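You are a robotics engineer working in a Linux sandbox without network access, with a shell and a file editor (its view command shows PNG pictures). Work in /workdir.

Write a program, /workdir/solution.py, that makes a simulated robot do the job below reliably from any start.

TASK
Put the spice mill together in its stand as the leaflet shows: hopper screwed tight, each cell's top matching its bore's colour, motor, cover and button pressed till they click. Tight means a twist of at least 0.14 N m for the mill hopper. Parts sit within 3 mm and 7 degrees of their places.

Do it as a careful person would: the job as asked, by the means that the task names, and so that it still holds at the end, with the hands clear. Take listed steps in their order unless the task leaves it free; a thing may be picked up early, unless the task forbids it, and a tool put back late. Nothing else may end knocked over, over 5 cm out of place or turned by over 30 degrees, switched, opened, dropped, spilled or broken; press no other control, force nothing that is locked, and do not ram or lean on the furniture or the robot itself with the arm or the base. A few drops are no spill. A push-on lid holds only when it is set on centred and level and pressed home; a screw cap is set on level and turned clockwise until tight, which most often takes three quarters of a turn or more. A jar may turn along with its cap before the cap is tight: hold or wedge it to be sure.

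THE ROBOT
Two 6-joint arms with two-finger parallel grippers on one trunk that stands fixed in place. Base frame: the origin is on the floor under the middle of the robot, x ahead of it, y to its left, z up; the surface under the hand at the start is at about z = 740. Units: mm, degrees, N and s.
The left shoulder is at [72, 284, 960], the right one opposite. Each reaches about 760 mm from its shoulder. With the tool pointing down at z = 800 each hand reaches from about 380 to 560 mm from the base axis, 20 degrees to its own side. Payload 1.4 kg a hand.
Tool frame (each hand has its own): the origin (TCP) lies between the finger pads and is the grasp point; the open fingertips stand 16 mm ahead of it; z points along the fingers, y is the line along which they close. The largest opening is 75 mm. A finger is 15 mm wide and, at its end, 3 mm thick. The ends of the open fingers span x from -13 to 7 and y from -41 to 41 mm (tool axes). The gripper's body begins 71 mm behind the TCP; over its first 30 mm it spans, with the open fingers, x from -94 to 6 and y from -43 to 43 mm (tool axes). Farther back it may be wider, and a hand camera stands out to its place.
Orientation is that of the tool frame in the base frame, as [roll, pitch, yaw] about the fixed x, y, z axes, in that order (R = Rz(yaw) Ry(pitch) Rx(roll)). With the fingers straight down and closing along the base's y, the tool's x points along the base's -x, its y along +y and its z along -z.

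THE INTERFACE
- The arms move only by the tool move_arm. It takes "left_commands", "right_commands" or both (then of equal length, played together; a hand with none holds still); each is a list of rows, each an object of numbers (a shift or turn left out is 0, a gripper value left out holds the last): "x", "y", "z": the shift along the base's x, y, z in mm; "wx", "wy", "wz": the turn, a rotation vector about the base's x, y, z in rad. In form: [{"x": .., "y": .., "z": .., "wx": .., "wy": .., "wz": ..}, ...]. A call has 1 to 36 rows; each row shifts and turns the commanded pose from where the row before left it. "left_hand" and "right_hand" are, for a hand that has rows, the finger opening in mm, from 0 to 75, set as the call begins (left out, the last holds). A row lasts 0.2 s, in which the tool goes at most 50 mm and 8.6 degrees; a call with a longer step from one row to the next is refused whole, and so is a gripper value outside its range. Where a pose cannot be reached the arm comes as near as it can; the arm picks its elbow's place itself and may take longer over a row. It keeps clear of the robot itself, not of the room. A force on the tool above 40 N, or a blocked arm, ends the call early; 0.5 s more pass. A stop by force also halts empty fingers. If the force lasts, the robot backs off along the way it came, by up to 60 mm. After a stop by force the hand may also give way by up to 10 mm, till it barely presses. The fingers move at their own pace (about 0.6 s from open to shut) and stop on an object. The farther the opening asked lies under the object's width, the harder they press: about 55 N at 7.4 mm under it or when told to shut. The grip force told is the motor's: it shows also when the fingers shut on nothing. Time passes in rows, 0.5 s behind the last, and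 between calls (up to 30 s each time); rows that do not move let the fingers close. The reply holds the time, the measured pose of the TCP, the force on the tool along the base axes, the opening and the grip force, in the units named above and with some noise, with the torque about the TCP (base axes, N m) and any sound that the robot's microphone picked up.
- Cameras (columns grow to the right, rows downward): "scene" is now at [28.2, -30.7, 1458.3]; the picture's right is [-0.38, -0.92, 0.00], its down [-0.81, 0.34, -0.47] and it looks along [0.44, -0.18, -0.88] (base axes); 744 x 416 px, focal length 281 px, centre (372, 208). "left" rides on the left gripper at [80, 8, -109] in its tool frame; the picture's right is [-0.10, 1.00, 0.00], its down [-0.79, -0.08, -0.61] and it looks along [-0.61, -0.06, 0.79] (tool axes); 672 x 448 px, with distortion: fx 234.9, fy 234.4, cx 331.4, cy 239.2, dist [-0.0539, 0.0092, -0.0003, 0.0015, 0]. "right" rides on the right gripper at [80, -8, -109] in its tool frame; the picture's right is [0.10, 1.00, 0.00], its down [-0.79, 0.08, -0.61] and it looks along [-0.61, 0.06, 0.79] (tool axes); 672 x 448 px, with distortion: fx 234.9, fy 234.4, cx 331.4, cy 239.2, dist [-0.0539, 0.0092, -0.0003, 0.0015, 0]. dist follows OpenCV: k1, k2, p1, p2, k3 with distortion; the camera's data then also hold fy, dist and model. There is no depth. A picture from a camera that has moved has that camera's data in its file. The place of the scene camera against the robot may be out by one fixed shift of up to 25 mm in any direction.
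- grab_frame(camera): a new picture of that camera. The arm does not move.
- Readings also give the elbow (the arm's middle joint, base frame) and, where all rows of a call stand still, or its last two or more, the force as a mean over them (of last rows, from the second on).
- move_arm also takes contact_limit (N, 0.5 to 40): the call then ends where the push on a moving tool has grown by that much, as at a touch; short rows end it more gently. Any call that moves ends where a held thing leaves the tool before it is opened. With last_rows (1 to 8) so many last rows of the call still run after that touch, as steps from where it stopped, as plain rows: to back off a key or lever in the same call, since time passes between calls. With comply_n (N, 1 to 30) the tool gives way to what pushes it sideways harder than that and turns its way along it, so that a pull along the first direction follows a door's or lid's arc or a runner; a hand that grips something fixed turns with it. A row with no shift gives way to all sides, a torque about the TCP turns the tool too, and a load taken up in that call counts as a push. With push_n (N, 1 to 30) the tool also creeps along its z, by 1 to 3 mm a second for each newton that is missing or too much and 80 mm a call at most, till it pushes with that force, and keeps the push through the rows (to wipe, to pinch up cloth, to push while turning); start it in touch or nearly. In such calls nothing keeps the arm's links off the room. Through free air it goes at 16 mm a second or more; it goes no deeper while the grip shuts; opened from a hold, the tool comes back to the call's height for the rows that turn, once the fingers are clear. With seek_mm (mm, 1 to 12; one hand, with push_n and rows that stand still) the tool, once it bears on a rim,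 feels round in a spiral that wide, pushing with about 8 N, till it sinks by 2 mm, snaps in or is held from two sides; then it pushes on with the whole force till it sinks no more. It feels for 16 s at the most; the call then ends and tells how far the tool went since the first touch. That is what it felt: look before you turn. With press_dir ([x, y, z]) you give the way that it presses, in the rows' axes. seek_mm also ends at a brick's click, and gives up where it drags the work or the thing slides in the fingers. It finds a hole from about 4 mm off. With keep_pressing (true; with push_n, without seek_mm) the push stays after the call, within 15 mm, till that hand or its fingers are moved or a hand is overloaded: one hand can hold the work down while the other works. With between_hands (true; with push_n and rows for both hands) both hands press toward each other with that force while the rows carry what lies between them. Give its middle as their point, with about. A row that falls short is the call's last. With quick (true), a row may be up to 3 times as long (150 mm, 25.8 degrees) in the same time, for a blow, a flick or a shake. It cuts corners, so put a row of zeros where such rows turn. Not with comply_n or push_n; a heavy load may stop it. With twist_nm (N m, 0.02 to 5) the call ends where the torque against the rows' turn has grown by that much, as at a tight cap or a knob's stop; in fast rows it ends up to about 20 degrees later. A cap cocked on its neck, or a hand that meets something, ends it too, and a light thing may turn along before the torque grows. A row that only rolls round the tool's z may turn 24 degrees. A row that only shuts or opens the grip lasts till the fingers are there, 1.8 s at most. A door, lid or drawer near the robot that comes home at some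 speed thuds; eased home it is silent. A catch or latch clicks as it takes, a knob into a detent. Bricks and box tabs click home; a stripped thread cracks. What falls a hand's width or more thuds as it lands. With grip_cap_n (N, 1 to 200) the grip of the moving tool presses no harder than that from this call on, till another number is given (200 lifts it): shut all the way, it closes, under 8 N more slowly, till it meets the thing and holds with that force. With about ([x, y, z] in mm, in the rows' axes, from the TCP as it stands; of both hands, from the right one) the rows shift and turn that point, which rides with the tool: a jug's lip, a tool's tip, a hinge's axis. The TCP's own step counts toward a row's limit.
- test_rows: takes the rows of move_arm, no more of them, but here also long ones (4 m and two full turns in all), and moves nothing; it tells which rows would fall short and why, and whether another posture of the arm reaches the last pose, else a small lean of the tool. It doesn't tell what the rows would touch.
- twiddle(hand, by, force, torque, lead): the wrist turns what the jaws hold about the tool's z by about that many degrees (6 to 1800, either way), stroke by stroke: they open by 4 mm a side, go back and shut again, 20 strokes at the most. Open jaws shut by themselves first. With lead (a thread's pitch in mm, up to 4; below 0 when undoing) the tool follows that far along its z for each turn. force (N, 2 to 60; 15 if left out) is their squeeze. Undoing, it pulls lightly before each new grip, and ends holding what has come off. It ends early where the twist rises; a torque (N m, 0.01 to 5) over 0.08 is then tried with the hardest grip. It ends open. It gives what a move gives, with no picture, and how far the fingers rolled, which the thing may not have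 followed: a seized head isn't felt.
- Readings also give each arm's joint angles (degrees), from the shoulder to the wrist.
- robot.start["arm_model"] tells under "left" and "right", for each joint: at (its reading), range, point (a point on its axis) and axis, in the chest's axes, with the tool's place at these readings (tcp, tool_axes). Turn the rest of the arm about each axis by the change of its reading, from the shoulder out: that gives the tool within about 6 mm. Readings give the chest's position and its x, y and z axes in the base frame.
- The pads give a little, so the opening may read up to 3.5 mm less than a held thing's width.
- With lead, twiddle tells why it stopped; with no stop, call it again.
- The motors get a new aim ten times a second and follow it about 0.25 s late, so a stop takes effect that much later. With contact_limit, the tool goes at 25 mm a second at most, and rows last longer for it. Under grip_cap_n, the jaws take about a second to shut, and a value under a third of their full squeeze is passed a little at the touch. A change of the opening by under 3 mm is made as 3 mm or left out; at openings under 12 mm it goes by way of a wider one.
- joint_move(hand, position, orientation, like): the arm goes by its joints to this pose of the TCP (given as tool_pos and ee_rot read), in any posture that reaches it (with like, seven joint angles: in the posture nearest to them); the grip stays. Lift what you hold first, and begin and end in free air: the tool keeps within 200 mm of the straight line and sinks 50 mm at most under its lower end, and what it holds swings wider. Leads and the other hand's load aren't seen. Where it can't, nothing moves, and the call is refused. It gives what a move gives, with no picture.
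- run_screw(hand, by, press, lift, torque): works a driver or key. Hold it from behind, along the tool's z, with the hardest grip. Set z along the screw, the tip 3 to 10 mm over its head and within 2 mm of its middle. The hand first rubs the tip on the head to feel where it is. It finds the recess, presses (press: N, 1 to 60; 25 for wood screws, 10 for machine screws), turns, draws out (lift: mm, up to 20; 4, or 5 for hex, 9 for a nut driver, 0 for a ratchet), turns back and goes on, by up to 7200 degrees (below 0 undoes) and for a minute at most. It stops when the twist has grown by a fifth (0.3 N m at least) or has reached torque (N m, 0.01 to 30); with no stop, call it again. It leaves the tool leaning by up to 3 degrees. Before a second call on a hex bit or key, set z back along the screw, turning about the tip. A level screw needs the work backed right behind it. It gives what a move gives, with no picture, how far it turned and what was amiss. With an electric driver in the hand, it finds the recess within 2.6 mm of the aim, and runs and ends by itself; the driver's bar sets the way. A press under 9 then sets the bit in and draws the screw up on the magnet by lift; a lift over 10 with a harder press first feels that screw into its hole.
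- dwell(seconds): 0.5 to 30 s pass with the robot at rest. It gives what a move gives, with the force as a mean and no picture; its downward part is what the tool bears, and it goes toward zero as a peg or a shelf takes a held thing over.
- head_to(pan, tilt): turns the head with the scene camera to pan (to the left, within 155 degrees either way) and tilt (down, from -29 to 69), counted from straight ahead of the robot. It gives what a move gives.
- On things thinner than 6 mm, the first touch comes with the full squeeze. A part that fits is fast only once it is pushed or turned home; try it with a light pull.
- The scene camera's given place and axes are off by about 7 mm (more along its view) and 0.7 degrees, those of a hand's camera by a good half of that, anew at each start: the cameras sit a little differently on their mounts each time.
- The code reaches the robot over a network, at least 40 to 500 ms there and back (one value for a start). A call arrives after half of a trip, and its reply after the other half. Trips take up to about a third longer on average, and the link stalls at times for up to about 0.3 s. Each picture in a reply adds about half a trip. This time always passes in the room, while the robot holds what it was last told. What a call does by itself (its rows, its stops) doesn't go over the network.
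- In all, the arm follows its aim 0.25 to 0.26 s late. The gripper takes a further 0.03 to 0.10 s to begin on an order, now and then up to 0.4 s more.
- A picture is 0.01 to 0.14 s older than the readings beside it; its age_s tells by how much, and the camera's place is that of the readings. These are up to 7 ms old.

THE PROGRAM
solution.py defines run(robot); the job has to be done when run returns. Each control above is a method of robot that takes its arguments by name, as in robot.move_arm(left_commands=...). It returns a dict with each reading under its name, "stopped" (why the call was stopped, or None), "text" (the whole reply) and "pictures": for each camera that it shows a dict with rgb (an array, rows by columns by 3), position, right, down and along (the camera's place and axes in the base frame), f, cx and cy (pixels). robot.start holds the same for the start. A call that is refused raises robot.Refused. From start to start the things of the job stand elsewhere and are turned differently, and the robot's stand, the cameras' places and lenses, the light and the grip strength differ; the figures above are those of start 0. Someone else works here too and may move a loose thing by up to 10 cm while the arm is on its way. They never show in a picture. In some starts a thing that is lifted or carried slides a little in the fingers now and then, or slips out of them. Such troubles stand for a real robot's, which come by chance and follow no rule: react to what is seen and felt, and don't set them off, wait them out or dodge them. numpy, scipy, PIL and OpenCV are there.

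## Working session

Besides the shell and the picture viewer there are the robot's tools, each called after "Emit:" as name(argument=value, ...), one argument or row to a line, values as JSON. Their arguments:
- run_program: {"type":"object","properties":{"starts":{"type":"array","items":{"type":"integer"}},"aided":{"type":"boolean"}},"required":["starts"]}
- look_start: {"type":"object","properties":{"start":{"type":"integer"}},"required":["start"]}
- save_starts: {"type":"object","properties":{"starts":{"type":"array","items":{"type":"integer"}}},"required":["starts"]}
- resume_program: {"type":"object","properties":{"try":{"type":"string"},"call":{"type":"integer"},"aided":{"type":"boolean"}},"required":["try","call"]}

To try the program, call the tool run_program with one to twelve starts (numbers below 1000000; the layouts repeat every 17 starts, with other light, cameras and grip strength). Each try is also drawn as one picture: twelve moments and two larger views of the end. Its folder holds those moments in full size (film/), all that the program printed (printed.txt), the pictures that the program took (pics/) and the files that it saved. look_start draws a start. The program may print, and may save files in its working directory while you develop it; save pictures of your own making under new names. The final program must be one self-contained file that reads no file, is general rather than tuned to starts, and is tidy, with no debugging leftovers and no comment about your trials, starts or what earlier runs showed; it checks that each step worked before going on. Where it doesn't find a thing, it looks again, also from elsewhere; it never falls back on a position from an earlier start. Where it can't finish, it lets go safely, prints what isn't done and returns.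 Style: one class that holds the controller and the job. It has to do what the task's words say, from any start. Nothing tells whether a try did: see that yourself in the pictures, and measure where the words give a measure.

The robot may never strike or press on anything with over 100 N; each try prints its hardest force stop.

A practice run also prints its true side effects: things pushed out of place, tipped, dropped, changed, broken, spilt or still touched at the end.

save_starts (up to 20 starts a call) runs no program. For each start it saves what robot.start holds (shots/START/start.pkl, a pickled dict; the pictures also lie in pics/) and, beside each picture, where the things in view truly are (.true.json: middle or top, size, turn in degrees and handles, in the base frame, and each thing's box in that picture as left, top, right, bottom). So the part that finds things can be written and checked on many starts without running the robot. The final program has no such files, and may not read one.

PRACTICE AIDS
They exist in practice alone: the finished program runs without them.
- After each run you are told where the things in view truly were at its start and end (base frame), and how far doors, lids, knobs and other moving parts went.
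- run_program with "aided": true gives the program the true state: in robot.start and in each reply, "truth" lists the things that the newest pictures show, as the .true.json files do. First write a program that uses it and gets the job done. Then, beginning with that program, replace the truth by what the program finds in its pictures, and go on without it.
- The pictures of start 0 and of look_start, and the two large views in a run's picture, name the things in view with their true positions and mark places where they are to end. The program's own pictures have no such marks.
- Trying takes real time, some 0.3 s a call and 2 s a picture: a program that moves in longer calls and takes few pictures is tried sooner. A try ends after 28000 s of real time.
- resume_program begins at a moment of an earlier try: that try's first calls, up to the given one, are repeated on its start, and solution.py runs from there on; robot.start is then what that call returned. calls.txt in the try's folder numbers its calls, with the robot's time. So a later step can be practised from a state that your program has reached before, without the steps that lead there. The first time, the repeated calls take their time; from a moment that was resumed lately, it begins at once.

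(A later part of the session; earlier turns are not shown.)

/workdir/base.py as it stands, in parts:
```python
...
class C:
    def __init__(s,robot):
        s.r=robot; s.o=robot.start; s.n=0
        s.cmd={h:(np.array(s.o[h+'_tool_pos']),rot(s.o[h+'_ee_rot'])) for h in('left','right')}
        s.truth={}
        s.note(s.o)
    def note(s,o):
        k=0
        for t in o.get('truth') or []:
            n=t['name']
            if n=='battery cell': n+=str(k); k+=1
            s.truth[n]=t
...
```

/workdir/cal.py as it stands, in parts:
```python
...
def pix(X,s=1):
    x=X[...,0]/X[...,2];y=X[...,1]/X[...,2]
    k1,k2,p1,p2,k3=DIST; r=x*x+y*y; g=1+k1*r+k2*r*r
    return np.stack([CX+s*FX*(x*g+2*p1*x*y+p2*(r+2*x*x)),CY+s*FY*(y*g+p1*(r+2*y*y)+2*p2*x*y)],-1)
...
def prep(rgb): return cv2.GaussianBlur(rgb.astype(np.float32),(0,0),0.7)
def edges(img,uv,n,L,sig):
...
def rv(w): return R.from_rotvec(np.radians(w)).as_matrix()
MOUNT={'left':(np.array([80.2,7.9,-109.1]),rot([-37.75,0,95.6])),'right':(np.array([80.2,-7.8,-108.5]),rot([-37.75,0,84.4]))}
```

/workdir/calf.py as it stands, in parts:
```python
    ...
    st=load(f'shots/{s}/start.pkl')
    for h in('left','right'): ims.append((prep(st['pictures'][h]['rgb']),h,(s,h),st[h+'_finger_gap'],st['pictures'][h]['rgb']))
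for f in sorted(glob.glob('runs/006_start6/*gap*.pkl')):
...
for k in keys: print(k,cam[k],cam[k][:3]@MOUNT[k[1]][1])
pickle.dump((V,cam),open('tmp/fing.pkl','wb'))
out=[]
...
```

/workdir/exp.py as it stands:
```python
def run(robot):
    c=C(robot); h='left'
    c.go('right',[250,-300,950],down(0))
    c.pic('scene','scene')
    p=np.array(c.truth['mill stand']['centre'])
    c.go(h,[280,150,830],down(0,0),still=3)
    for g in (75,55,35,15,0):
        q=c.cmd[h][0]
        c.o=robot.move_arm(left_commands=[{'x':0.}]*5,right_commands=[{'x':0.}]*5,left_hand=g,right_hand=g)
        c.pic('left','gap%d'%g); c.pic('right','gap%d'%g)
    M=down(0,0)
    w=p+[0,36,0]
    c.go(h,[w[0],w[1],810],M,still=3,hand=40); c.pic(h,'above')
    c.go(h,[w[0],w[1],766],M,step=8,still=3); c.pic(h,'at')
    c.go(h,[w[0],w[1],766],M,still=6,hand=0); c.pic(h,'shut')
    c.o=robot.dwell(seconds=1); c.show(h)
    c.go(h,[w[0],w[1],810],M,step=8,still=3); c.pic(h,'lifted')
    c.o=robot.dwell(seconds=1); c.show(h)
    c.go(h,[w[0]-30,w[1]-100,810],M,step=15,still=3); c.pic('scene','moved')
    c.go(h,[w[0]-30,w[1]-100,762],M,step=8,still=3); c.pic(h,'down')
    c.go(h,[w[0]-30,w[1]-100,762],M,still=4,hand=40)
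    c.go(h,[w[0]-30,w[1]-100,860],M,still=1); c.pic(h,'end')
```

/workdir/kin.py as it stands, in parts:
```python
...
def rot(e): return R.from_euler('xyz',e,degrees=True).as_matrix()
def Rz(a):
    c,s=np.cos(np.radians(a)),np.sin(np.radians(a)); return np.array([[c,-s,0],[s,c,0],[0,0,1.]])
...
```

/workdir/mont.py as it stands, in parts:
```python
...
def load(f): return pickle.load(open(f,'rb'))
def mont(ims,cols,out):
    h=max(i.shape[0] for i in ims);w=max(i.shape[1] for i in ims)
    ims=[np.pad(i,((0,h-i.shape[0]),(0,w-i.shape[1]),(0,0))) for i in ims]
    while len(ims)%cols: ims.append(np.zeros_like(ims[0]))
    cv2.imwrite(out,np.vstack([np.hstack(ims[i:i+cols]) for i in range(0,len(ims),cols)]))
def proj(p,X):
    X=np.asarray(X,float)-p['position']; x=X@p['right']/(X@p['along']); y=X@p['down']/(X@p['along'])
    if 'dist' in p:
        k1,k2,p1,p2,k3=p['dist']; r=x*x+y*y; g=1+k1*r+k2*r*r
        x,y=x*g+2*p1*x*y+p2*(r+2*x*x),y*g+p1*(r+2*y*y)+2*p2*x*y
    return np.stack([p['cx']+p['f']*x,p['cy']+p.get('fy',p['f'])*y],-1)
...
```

View /workdir/tmp/a.png

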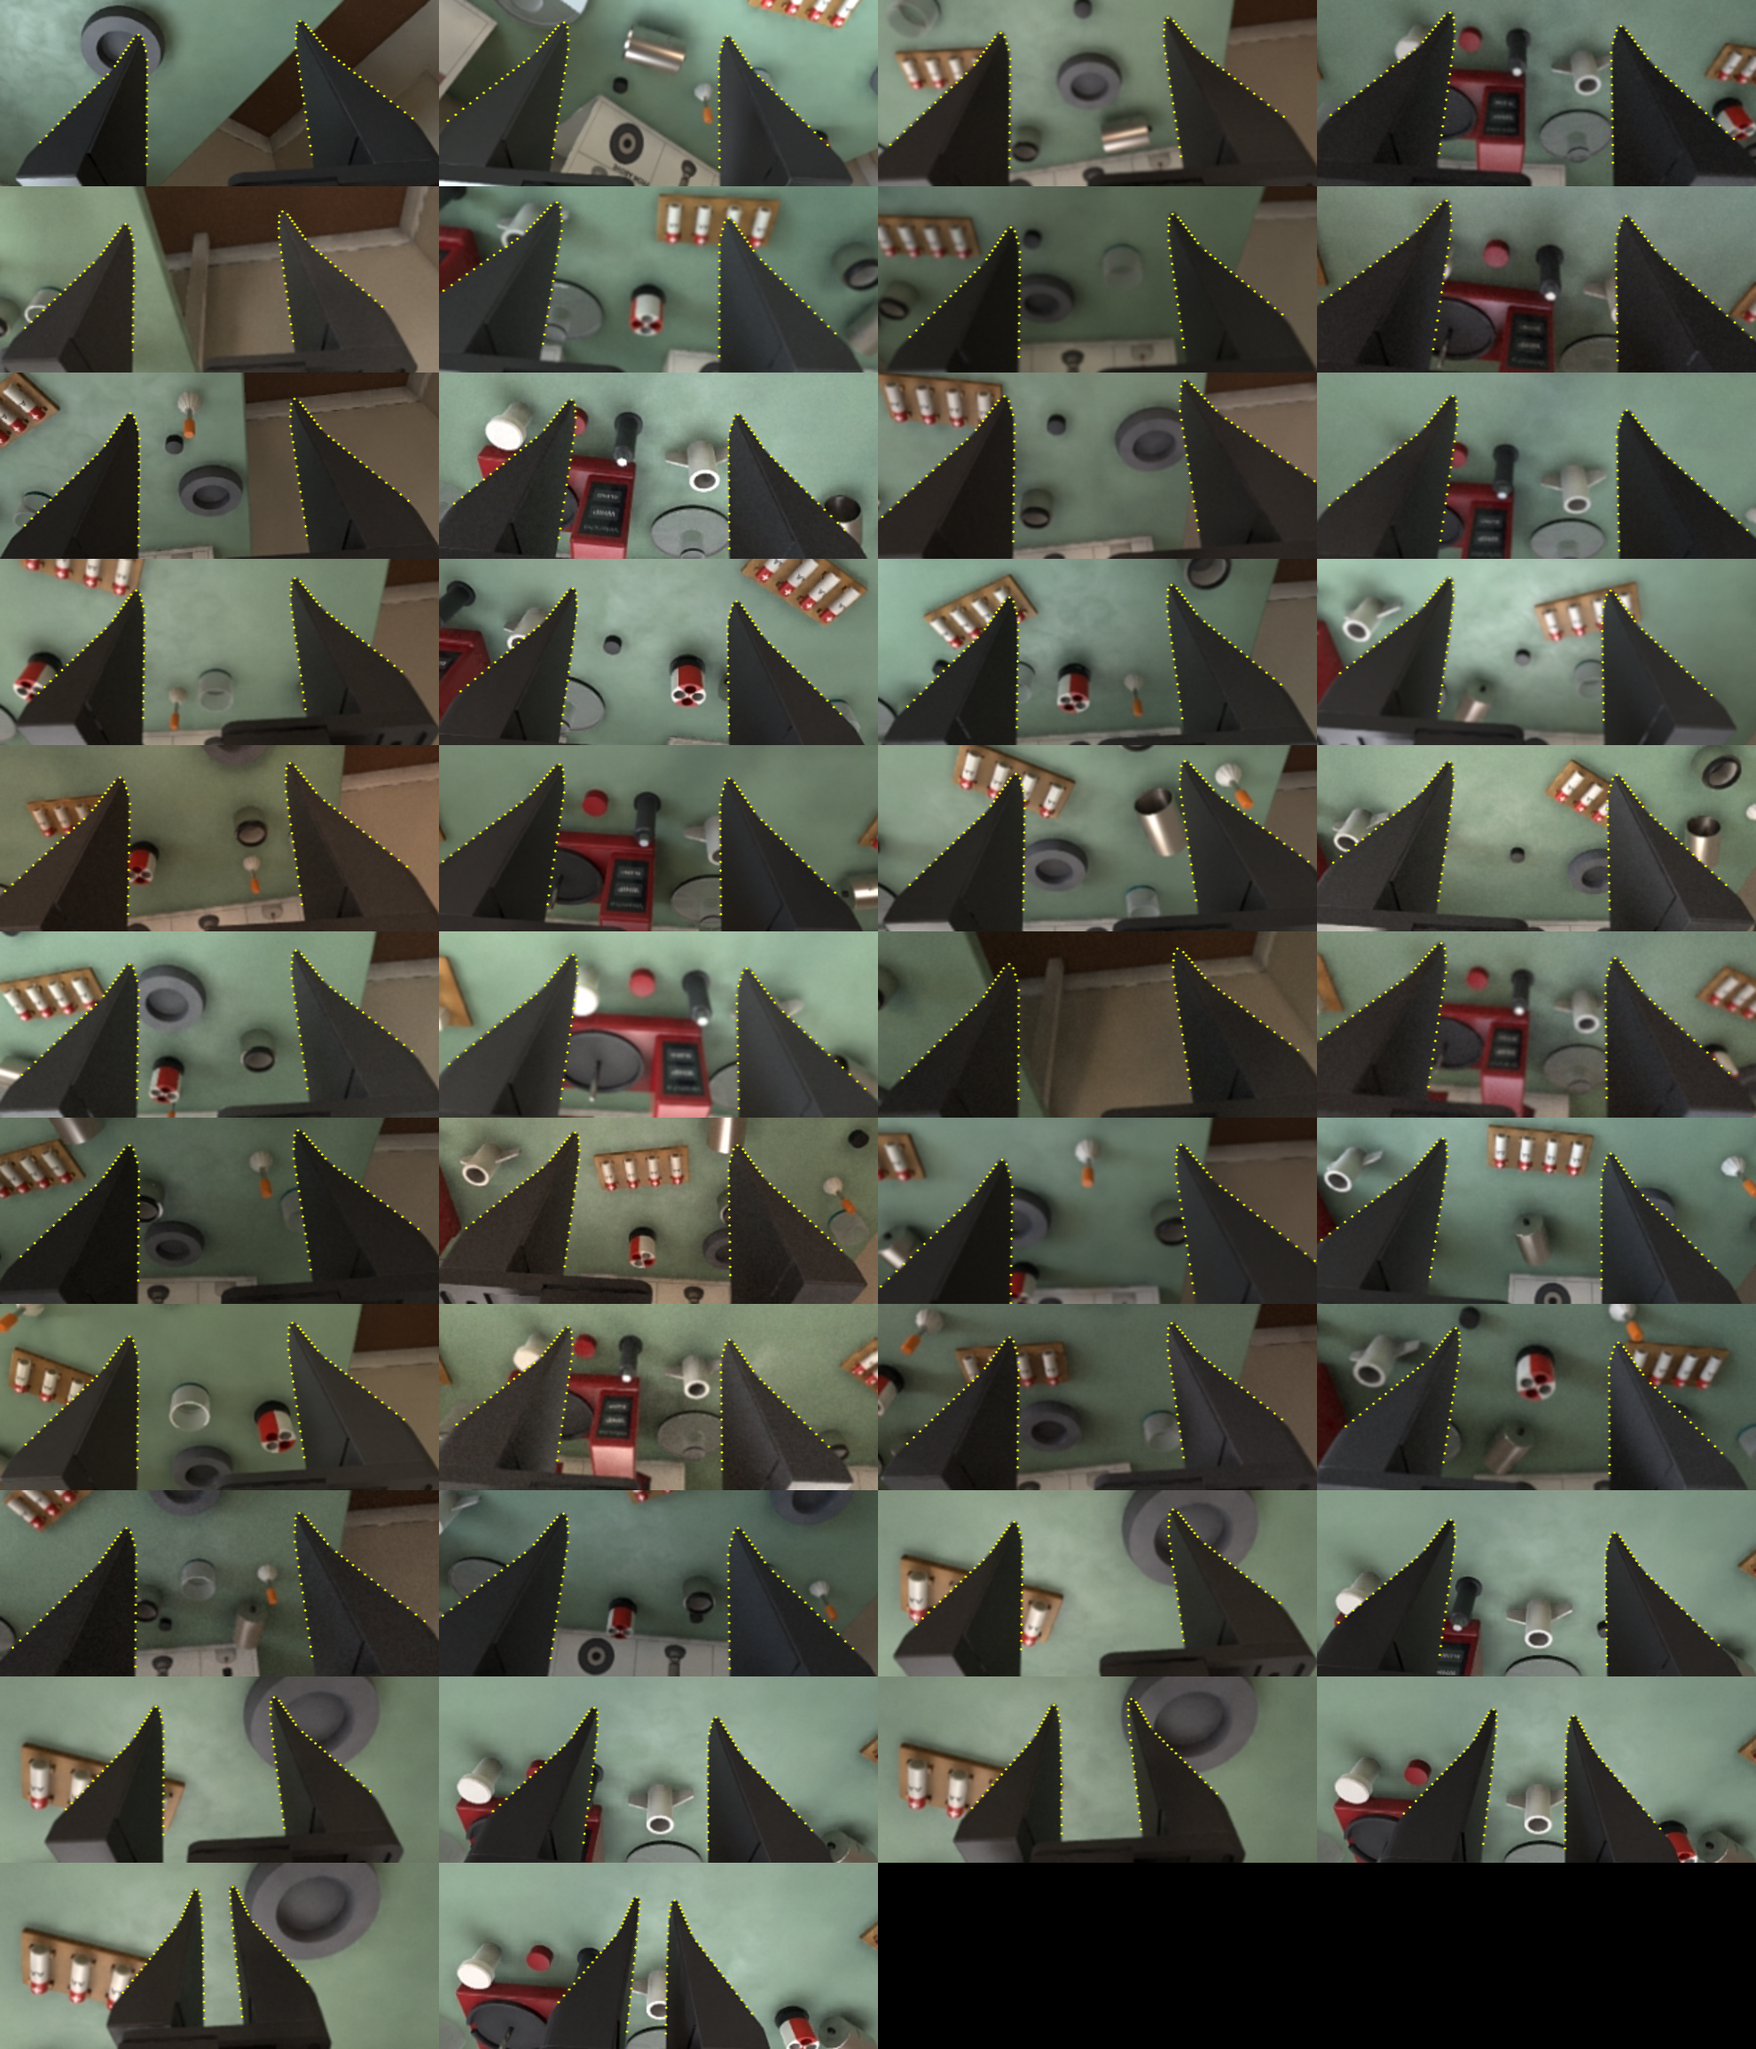

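```bash
cd /workdir; cat > cals.py <<'E'
from cal import *
import sys
from scipy.optimize import least_squares
P0=dict(s_ri=26.5,s_rf=26.5,s_zf=6,s_rt=44,s_zb=4,s_R=50,
 f_R=25.5,f_zs=34,f_rn=21.5,f_ri=19,f_zk=36,f_rb=15.5,f_zb=6,
 h_R=25,h_ri=22.5,h_zt=5,
 m_rs=21.5,m_z0=6,m_z1=9,m_z2=10.,m_R=24.5,m_r=21.5,m_zc=20,m_rb=7.75,m_d=12,
 c_R=25.5,c_L=72,c_ri=23.5,c_rp=4,
 b_R=12,b_rt=11.3,b_z=13.3,
 k_R=15,k_zb=3,k_rt=5,k_zt=22,k_rs=3,k_zo=44,k_ro=5.5,k_zc=64.5,k_rc=4.3,
 e_R=7,e_zr=35,e_zt=48.5,e_rn=2.7,e_p=34)
def prof(n,P):
    g=lambda k:P[k]
    if n=='mill stand': return [(0,0),(g('s_R'),0),(g('s_R'),g('s_zb')),(g('s_rt'),22),(g('s_ri'),22),(g('s_rf'),g('s_zf')),(0,g('s_zf'))]
    if n=='mill foot': return [(0,0),(g('f_R'),0),(g('f_R'),g('f_zs')),(g('f_rn'),g('f_zs')),(g('f_rn'),44),(g('f_ri'),44),(g('f_ri'),g('f_zk')),(g('f_rb'),g('f_zb')),(0,g('f_zb'))]
    if n=='mill hopper': return [(g('h_R'),0),(g('h_R'),g('h_zt')),(g('h_R'),40),(g('h_ri'),40)]
    if n=='motor unit': return [(0,0),(g('m_rs'),0),(g('m_rs'),g('m_z0')),(g('m_R'),g('m_z0')),(g('m_R'),g('m_z1')),(g('m_r'),g('m_z2')),(g('m_r'),g('m_zc')),(g('m_r'),58),(0,58)]
    if n=='mill cover': return [(0,g('c_L')-2),(g('c_ri'),g('c_L')-2),(g('c_ri'),0),(g('c_R'),0),(g('c_R'),g('c_L')),(g('c_rp'),g('c_L')),(g('c_rp'),82),(0,82)]
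    if n=='mill button': return [(0,0),(g('b_R'),0),(g('b_R'),g('b_z')),(g('b_rt'),14),(0,14)]
    if n=='grinding cone': return [(0,0),(g('k_R'),0),(g('k_R'),g('k_zb')),(g('k_rt'),g('k_zt')),(g('k_rs'),g('k_zt')),(g('k_rs'),g('k_zo')),(g('k_ro'),g('k_zo')),(g('k_ro'),g('k_zc')),(g('k_rc'),66),(0,66)]
    if n=='battery cell': return [(0,0),(g('e_R'),0),(g('e_R'),g('e_zr')),(g('e_R'),g('e_zt')),(g('e_rn'),g('e_zt')),(g('e_rn'),50),(0,50)]
def frame(t,d):
    c=np.array(t['centre'])+[d[0],d[1],0]; h=t['size'][2]
    if t['tilt']:
        c[2]={'mill cover':765.5,'battery cell':755+d[3]}[t['name']]
        a=np.radians(t['yaw']+90+d[2]); z=np.array([np.cos(a),np.sin(a),0]); M=np.c_[np.cross([0,0,1],z),[0,0,1],z]
        return c-z*h/2,M
    return np.r_[c[:2],740],Rz(t['yaw']+d[2])
def feats(n,P,eye,N=48):
    pr=np.array(prof(n,P)); a=np.arange(N)*2*np.pi/N; X=[];T=[]
    cs=np.c_[np.cos(a),np.sin(a),0*a]; tg=np.c_[-np.sin(a),np.cos(a),0*a]
    for r,z in pr:
        if r>0: X.append(cs*r+[0,0,z]); T.append(tg)
    if n=='motor unit':
        for k in range(4):
            X.append(cs[::2]*P['m_rb']+Rz(90*k+OFF)@[P['m_d'],0,58]); T.append(tg[::2])
    b=np.arctan2(eye[1],eye[0]); D=np.hypot(eye[0],eye[1]); f=np.linspace(.1,.9,8)[:,None]
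    for (r0,z0),(r1,z1) in zip(pr,pr[1:]):
        if z1-z0>=2.01 or (n,r0)==('x',0):
            pass
    for i in SIL[n]:
        (r0,z0),(r1,z1)=pr[i],pr[i+1]
        c=np.clip((r0+(r1-r0)/(z1-z0)*(eye[2]-z0))/D,-1,1)
        for sg in(-1,1):
            an=b+sg*np.arccos(c); u=np.array([np.cos(an),np.sin(an),0]); A=u*r0+[0,0,z0]; B=u*r1+[0,0,z1]
            X.append(A+f*(B-A)); T.append(np.tile((B-A)/np.linalg.norm(B-A),(8,1)))
    return np.vstack(X),np.vstack(T)
OFF=0
SIL={'mill stand':[2],'mill foot':[1,3],'mill hopper':[1],'motor unit':[5,6],'mill cover':[3,5],'mill button':[1],'grinding cone':[2,4,6],'battery cell':[1,2]}
def hidden(pr,X,eye):
    d=eye-X; d/=np.linalg.norm(d,axis=1)[:,None]; hid=np.zeros(len(X),bool)
    with np.errstate(all='ignore'):
      for (r0,z0),(r1,z1) in zip(pr,pr[1:]):
        if abs(z1-z0)<1e-3:
            t=(z0-X[:,2])/d[:,2]; r=np.hypot(*(X[:,:2]+t[:,None]*d[:,:2]).T); hid|=(t>.5)&(r>min(r0,r1))&(r<max(r0,r1))
        else:
            k=(r1-r0)/(z1-z0); rr=r0+k*(X[:,2]-z0); kd=k*d[:,2]
            a=(d[:,:2]**2).sum(1)-kd**2; b=(X[:,:2]*d[:,:2]).sum(1)-rr*kd; c=(X[:,:2]**2).sum(1)-rr**2; s=np.sqrt(b*b-a*c)
            for t in((-b+s)/a,(-b-s)/a):
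                z=X[:,2]+t*d[:,2]; hid|=(t>.5)&(z>=min(z0,z1))&(z<=max(z0,z1))
    return hid
def gripmask(u,h,c,gap):
    t,M=MOUNT[h]; m=np.zeros((448,672),np.uint8)
    for sg in(-1,1):
        W=(np.array([[-47,1.8,-32],[-6,0,15.5],[6.8,0,16],[6.5,2.9,16.2],[6.6,7.5,-10.6],[7,24,-50],[8,26,-62],[-75,3,-62]])+[0,gap/2,0])*[1,sg,1]
        cv2.fillConvexPoly(m,cv2.convexHull(pix((W-t-c[:3])@(rv(c[3:])@M)).astype(np.int32)),1)
    m[295:,130:550]=1; m=cv2.dilate(m,np.ones((7,7))); m[:4]=m[-4:]=1; m[:,:4]=m[:,-4:]=1
    U=np.clip(np.nan_to_num(u),0,[671,447]).astype(int); return m[U[:,1],U[:,0]]>0
class Im:
    def __init__(s,f,start):
        p=load(f); s.f=f; s.p=p; s.img=prep(p['rgb']); s.h=p['cam']; s.c=FING[1][(start,s.h)] if (start,s.h) in FING[1] else np.zeros(6)
        t,M=MOUNT[s.h]; Rc=np.c_[p['right'],p['down'],p['along']]
        s.M0=Rc@M.T; s.M0=R.from_matrix(s.M0).as_matrix()
        o=p['obs']; tt=rot(o[s.h+'_ee_rot']).T@(p['position']-np.array(o[s.h+'_tool_pos']))
        s.t0=p['position']-s.M0@t; s.gap=o[s.h+'_finger_gap']; s.e=np.zeros(6)
    def cam(s,e):
        t,M=MOUNT[s.h]; Mt=rv(e[3:])@s.M0
        return s.t0+e[:3]+Mt@(t+s.c[:3]),Mt@rv(s.c[3:])@M
FING=pickle.load(open('tmp/fing.pkl','rb'))
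def world(things,D,P,eye):
    X=[];T=[]
    for t,d in zip(things,D):
        o,M=frame(t,d); x,tg=feats(t['name'],P,M.T@(eye-o)); X.append(o+x@M.T); T.append(tg@M.T)
    return np.vstack(X),np.vstack(T)
def visible(im,things,D,P,X,T):
    eye,M=im.cam(im.e); Xc=(X-eye)@M
    ok=(Xc[:,2]>30)&(np.hypot(Xc[:,0],Xc[:,1])<1.7*Xc[:,2]); u=pix(Xc); d=pix((X+.05*T-eye)@M)-u; d/=np.linalg.norm(d,axis=1)[:,None]
    for t,dd in zip(things,D):
        o,Mo=frame(t,dd); pr=prof(t['name'],P)
        hid=hidden(pr,(X-o)@Mo,Mo.T@(eye-o))
        ok&=~hid
    ok&=~gripmask(u,im.h,im.c,im.gap)
    return ok,u,np.c_[-d[:,1],d[:,0]]
def coarse(im,things,D,P,rng=8):
    eye,M=im.cam(im.e); X,T=world(things,D,P,eye); ok,u,n=visible(im,things,D,P,X,T); u=u[ok]; n=n[ok]
    b=cv2.GaussianBlur(im.img,(0,0),1.2); gx=cv2.Sobel(b,cv2.CV_32F,1,0)/8; gy=cv2.Sobel(b,cv2.CV_32F,0,1)/8
    G=np.stack(np.meshgrid(np.arange(-rng,rng+.1),np.arange(-rng,rng+.1)),-1).reshape(-1,2)
    U=np.clip(np.rint(u[None]+G[:,None]).astype(int),0,[671,447])
    g=np.linalg.norm(gx[U[...,1],U[...,0]]*n[None,:,0,None]+gy[U[...,1],U[...,0]]*n[None,:,1,None],axis=2)
    sh=G[(g/(g+5)).mean(1).argmax()]
    f=lambda e:np.r_[(pix((X[ok]-im.cam(e)[0])@im.cam(e)[1])-u-sh).ravel()/np.sqrt(len(u))*3,(e-im.e)/[3,3,3,1,1,1]]
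    im.e=least_squares(f,im.e).x
def associate(im,things,D,P,L,sig):
    eye,M=im.cam(im.e); X,T=world(things,D,P,eye); ok,u,n=visible(im,things,D,P,X,T)
    d,g=edges(im.img,u[ok],n[ok],L,sig); im.ok=ok; im.q=u[ok]+n[ok]*d[:,None]; im.n=n[ok]; im.w=np.clip((g-2)/15,0,1); im.X=X[ok]; im.u=u[ok]
def rob(r): return np.sign(r)*np.sqrt(2*np.log1p(r*r/2))
def resid(im,e,X,s):
    eye,M=im.cam(e); return rob(((pix((X-eye)@M)-im.q)*im.n).sum(1)/s)*im.w
def fitcam(im,things,D,P,sched=((6,4),(5,3),(4,2),(3,1.5),(2,1))):
    for L,sig in sched:
        associate(im,things,D,P,L,sig)
        im.e=least_squares(lambda e:np.r_[resid(im,e,im.X,sig/2),e/[8,8,8,4,4,4]],im.e).x
def draw(im,things,D,P,k=3):
    associate(im,things,D,P,2,1); a=cv2.resize(np.clip(255*(im.p['rgb'][:,:,::-1]/255.)**.75,0,255).astype(np.uint8),None,fx=k,fy=k,interpolation=cv2.INTER_CUBIC)
    for u in im.u: cv2.circle(a,tuple((((u+.5)*k-.5)*16).astype(int).tolist()),16,(0,255,255),-1,cv2.LINE_AA,4)
    return a[::-1,::-1]
def things_of(fs):
    T={}
    for f in fs:
        for t in load(f)['truth']:
            if t['name'] in SIL: T[(t['name'],tuple(t['centre']))]=t
    return list(T.values())
E
cat > tmp/t.py <<'E'
import sys; sys.path.insert(0,'.')
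from cals import *
fs=sorted(glob.glob('runs/004_start4/*.pkl')); things=things_of(fs); D=np.zeros((len(things),4))
out=[]
for i in (2,8,12,23):
    im=Im(fs[i],4); coarse(im,things,D,P0,12); fitcam(im,things,D,P0); print(im.f,im.e); out.append(draw(im,things,D,P0,2)[330:])
mont(out,1,'tmp/a.png')
E
python3 tmp/t.py
```

```text
runs/004_start4/002_mill_stand.pkl [ 2.2   1.23  1.57  0.04  0.25 -0.08]
runs/004_start4/008_grinding_cone.pkl [-0.81  0.19  6.13  1.18 -1.97  0.89]
runs/004_start4/012_motor_unit.pkl [-4.62 -0.08  8.27 -0.14 -3.25  1.03]
runs/004_start4/023_battery_cell1.pkl [-0.59 -2.25  5.43  0.7  -3.06  0.94]
```

View /workdir/tmp/a.png

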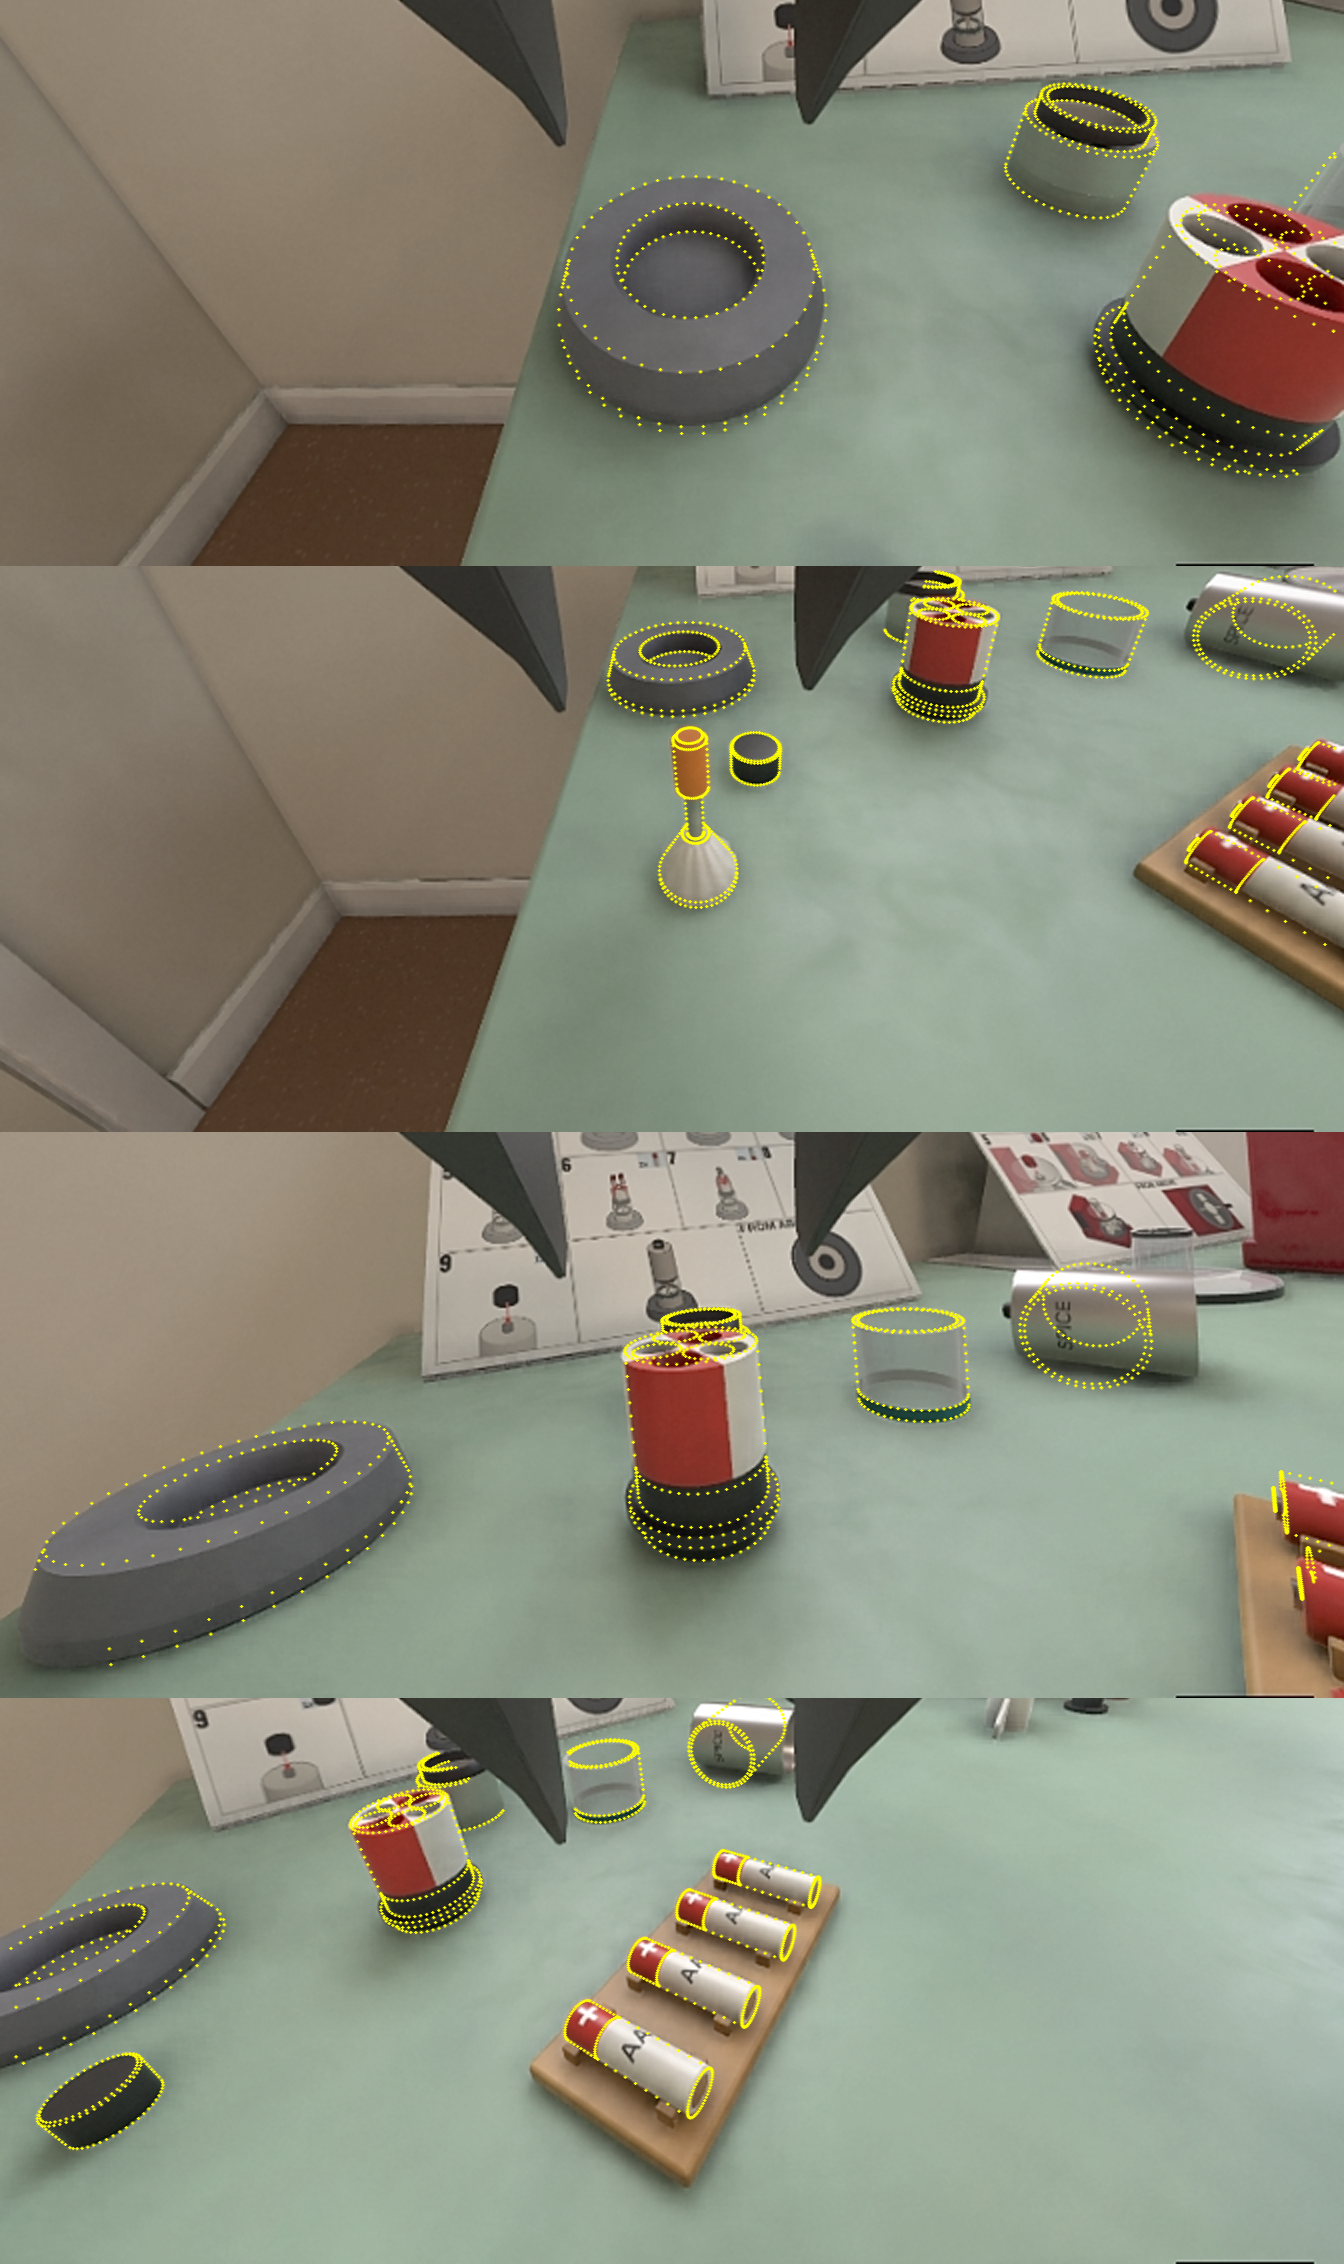

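```bash
cd /workdir; sed -i "s/a=np.radians(t\['yaw'\]+90+d\[2\])/a=np.radians(t['yaw']+(90 if t['name']=='battery cell' else 180)+d[2])/; s/^OFF=0/OFF=45/" cals.py
cat > tmp/t.py <<'E'
import sys; sys.path.insert(0,'.')
from cals import *
fs=sorted(glob.glob('runs/004_start4/*.pkl')); f2=sorted(glob.glob('runs/005_start4/*.pkl')); things=things_of(fs); D=np.zeros((len(things),4))
ims=[Im(fs[i],4) for i in (1,2,3,4,5,6,7,8,9,12,15,17,18,20,21,22,23,24,26,28)]+[Im(f2[i],4) for i in (2,5,8,11,14,17)]
P=dict(P0); keys=list(P)
for im in ims: coarse(im,things,D,P,14); fitcam(im,things,D,P)
fsc=0
import cal
for it,(L,sig) in enumerate([(5,3),(4,2),(4,2),(3,1.5),(3,1.2),(2,1),(2,.8),(2,.8)]):
    for im in ims: associate(im,things,D,P,L,sig)
    x0=np.r_[[P[k] for k in keys],D.ravel()]; nk=len(keys)
    def unpack(x): return dict(zip(keys,x[:nk])),x[nk:].reshape(-1,4)
    def raw(im,x,e):
        Pp,Dd=unpack(x); eye,M=im.cam(e); X=world(things,Dd,Pp,im.eye)[0][im.ok]
        return ((pix((X-eye)@M)-im.q)*im.n).sum(1)
    n=len(x0); H=np.zeros((n+6*len(ims),)*2); b=np.zeros(len(H)); tot=[]
    for j,im in enumerate(ims):
        im.eye=im.cam(im.e)[0]
        r=raw(im,x0,im.e); J=np.zeros((len(r),len(H)))
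        for i in range(n):
            x=x0.copy(); x[i]+=1e-3; J[:,i]=(raw(im,x,im.e)-r)/1e-3
        for i in range(6):
            e=im.e.copy(); e[i]+=1e-3; J[:,n+6*j+i]=(raw(im,x0,e)-r)/1e-3
        s=sig/2; w=im.w**2/(1+(r/s)**2/2)/s**2*.2; H+=J.T@(J*w[:,None]); b-=J.T@(w*r); tot.append(r)
    sp=np.r_[[.02 if k in('s_R','f_R','h_R','c_R','b_R','m_R','e_p') else 1.5 for k in keys],np.tile([.3,.3,1,.3],len(things)),np.tile([8,8,8,4,4,4],len(ims))]
    cur=np.r_[x0-np.r_[[P0[k] for k in keys],0*D.ravel()],np.concatenate([im.e for im in ims])]
    dx=np.linalg.solve(H+np.diag(sp**-2.),b-cur/sp**2)
    P,D=unpack(x0+dx[:n])
    for j,im in enumerate(ims): im.e=im.e+dx[n+6*j:n+6*j+6]; fitcam(im,things,D,P,((L,sig),))
    print(it,np.median(abs(np.concatenate(tot))))
print({k:round(float(v),2) for k,v in P.items()}); print(D)
for im in ims: print(im.f,im.e,np.delete(im.p['obs']['left_joint angles'],2))
pickle.dump((P,D,things,ims),open('tmp/shape.pkl','wb'))
E
time python3 tmp/t.py
```

```text
0 0.5957128852605803
1 0.43085944652558106
2 0.36970435082913183
3 0.35637546330690295
4 0.32998618483543185
5 0.30655167996882876
6 0.290262587368487
7 0.27657975256444256
{'s_ri': 28.45, 's_rf': 26.05, 's_zf': 7.87, 's_rt': 46.18, 's_zb': 1.39, 's_R': 49.98, 'f_R': 25.48, 'f_zs': 35.83, 'f_rn': 21.88, 'f_ri': 19.55, 'f_zk': 35.97, 'f_rb': 15.5, 'f_zb': 6.0, 'h_R': 25.06, 'h_ri': 22.15, 'h_zt': 5.8, 'm_rs': 20.71, 'm_z0': 4.76, 'm_z1': 9.94, 'm_z2': 11.06, 'm_R': 24.53, 'm_r': 22.19, 'm_zc': 23.93, 'm_rb': 7.8, 'm_d': 11.9, 'c_R': 25.49, 'c_L': 73.63, 'c_ri': 24.35, 'c_rp': 3.9, 'b_R': 11.97, 'b_rt': 11.79, 'b_z': 13.68, 'k_R': 15.03, 'k_zb': 1.23, 'k_rt': 3.05, 'k_zt': 20.09, 'k_rs': 3.04, 'k_zo': 43.97, 'k_ro': 6.03, 'k_zc': 63.03, 'k_rc': 4.57, 'e_R': 6.88, 'e_zr': 33.78, 'e_zt':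 48.85, 'e_rn': 2.19, 'e_p': 34.0}
[[ 0.11  0.45  0.    0.  ]
 [ 0.3   0.05  0.    0.  ]
 [-0.44  0.52 -0.    0.  ]
 [ 0.28 -0.1  -0.14  0.03]
 [ 0.38 -0.06 -0.28  0.06]
 [ 0.52 -0.17 -0.24 -0.01]
 [-0.39 -0.19 -0.56 -0.1 ]
 [-0.65  0.2  -0.    0.  ]
 [ 0.04 -0.36  0.15  0.  ]
 [-0.11 -0.4  -0.92  0.  ]
 [ 0.07  0.15  0.    0.  ]]
runs/004_start4/001_mill_stand.pkl [ 3.1  -2.08 13.41  1.44 -3.84  0.89] [-4.2 71.  29.1 51.7 89.8 -0.2]
runs/004_start4/002_mill_stand.pkl [-3.26 -1.17  4.26  1.52 -1.99  0.92] [-4.2 50.1 68.3 36.8 89.8  0.2]
runs/004_start4/003_mill_stand.pkl [-4.3  -1.59  9.11  0.61 -2.2   1.38] [ -4.3  34.2 108.4 -12.1  89.8   0. ]
runs/004_start4/004_mill_button.pkl [-0.76 -0.91  5.47  1.58 -2.52  0.75] [-0.2 46.7 72.3 40.6 90.1  0.1]
runs/004_start4/005_mill_button.pkl [-1.65 -0.15  5.92  1.48 -2.6   0.92] [ -0.2  28.8 104.   22.7  90.1   0. ]
runs/004_start4/006_mill_button.pkl [-4.24  0.28  9.77  0.54 -2.46  1.51] [ -0.2  17.5 135.7 -22.8  89.9  -0.1]
runs/004_start4/007_grinding_cone.pkl [-0.79 -1.55  5.78  1.69 -2.48  0.56] [-5.  34.4 93.8 31.7 89.8 -0.1]
runs/004_start4/008_grinding_cone.pkl [-1.85  0.23  5.98  1.51 -2.45  0.81] [ -4.9  17.9 120.6  16.9  89.9  -0.1]
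runs/004_start4/009_grinding_cone.pkl [-4.4   0.85  9.64  0.59 -2.45  1.4 ] [ -4.9   7.1 149.9 -26.7  89.8   0.1]
runs/004_start4/012_motor_unit.pkl [-4.62 -1.42  9.85  0.32 -2.63  1.52] [ 13.2  28.  118.9 -16.5  89.9   0.1]
runs/004_start4/015_mill_foot.pkl [-2.88  1.92 -5.48  1.15  4.3   1.16] [14.4 46.4 86.1 -3.1 89.9  0. ]
runs/004_start4/017_mill_hopper.pkl [-3.26 -6.11  4.71  0.9  -3.04  0.66] [24.2 64.3 41.5 49.3 89.8 -0.2]
runs/004_start4/018_mill_hopper.pkl [-4.79 -2.38  8.51  0.08 -2.46  1.47] [24.4 41.9 95.2 -6.7 89.8  0. ]
runs/004_start4/020_mill_cover.pkl [-4.57 -3.7   5.54 -0.22 -2.49  0.65] [34.1 69.6 33.8 42.6 89.8 -0.2]
runs/004_start4/021_mill_cover.pkl [-5.68 -1.41  7.55 -0.44 -2.18  0.79] [34.2 50.8 78.4  1.4 89.8  0. ]
runs/004_start4/022_battery_cell1.pkl [-2.41 -4.94  4.37  0.81 -3.19  0.46] [28.6 39.8 85.2 34.9 89.8  0. ]
runs/004_start4/023_battery_cell1.pkl [-1.33 -2.35  5.84  0.67 -3.26  0.89] [ 28.7  22.9 113.9  18.6  89.8   0.1]
runs/004_start4/024_battery_cell1.pkl [-4.42 -1.42  9.55 -0.13 -2.85  1.4 ] [ 28.3  11.7 143.9 -25.2  89.6   0.2]
runs/004_start4/026_leaf.pkl [-3.84 -2.36  8.96  0.76 -2.29 -0.09] [ 2.  62.3 53.9 19.5 90.6  0.6]
runs/004_start4/028_leaf.pkl [-2.72 -3.37 -6.57 -1.72  0.54  0.24] [ 9.5 64.4 49.3 21.3 93.4  3.4]
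runs/005_start4/002_c.pkl [-2.69 -3.53  3.92  1.47 -2.8   0.68] [13.4 70.3 28.1 62.  90.2  0.2]
runs/005_start4/005_c.pkl [-1.57 -2.78  5.99  1.21 -2.83  0.89] [13.4 41.8 82.8 30.4 90.2  0. ]
runs/005_start4/008_c.pkl [-1.64 -1.91  6.14  1.23 -2.85  0.91] [13.4 33.6 96.8 25.  90.1  0. ]
runs/005_start4/011_c.pkl [-1.4  -2.99  6.83  1.19 -2.93  0.86] [13.4 41.5 82.6 30.7 90.2  0. ]
runs/005_start4/014_c.pkl [-1.95 -4.08  5.95  1.27 -2.79  0.76] [13.2 38.2 72.8 44.2 90.1  0. ]
runs/005_start4/017_c.pkl [-1.43 -2.95  6.85  1.2  -2.92  0.88] [13.4 41.8 81.8 31.5 90.2  0. ]
real	0m57.724s
user	1m20.373s
sys	0m0.605s
```

```bash
cd /workdir; cat > tmp/t2.py <<'E'
import sys; sys.path.insert(0,'.')
from cals import *
P,D,things,ims=pickle.load(open('tmp/shape.pkl','rb'))
out=[]
def crop(im,name,k=6,w=70):
    t=[t for t in things if t['name']==name][0]; eye,M=im.cam(im.e); u,v=pix((np.array(t['centre'])-eye)@M)
    a=draw(im,things,D,P,k)[::-1,::-1]; a=np.pad(a,((600,600),(600,600),(0,0)))
    return a[int((v-w)*k)+600:int((v-w)*k)+600+2*w*k,int((u-w)*k)+600:int((u-w)*k)+600+2*w*k][::-1,::-1]
I={i.f.split('/')[-1][:3]+i.f[7]:i for i in ims}
mont([crop(I['0024'],'mill stand'),crop(I['0124'],'motor unit'),crop(I['0094'],'grinding cone'),crop(I['0184'],'mill hopper'),crop(I['0025'],'mill foot'),crop(I['0204'],'mill cover')],2,'tmp/a.png')
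E
python3 tmp/t2.py
```

```text
(no output)
```

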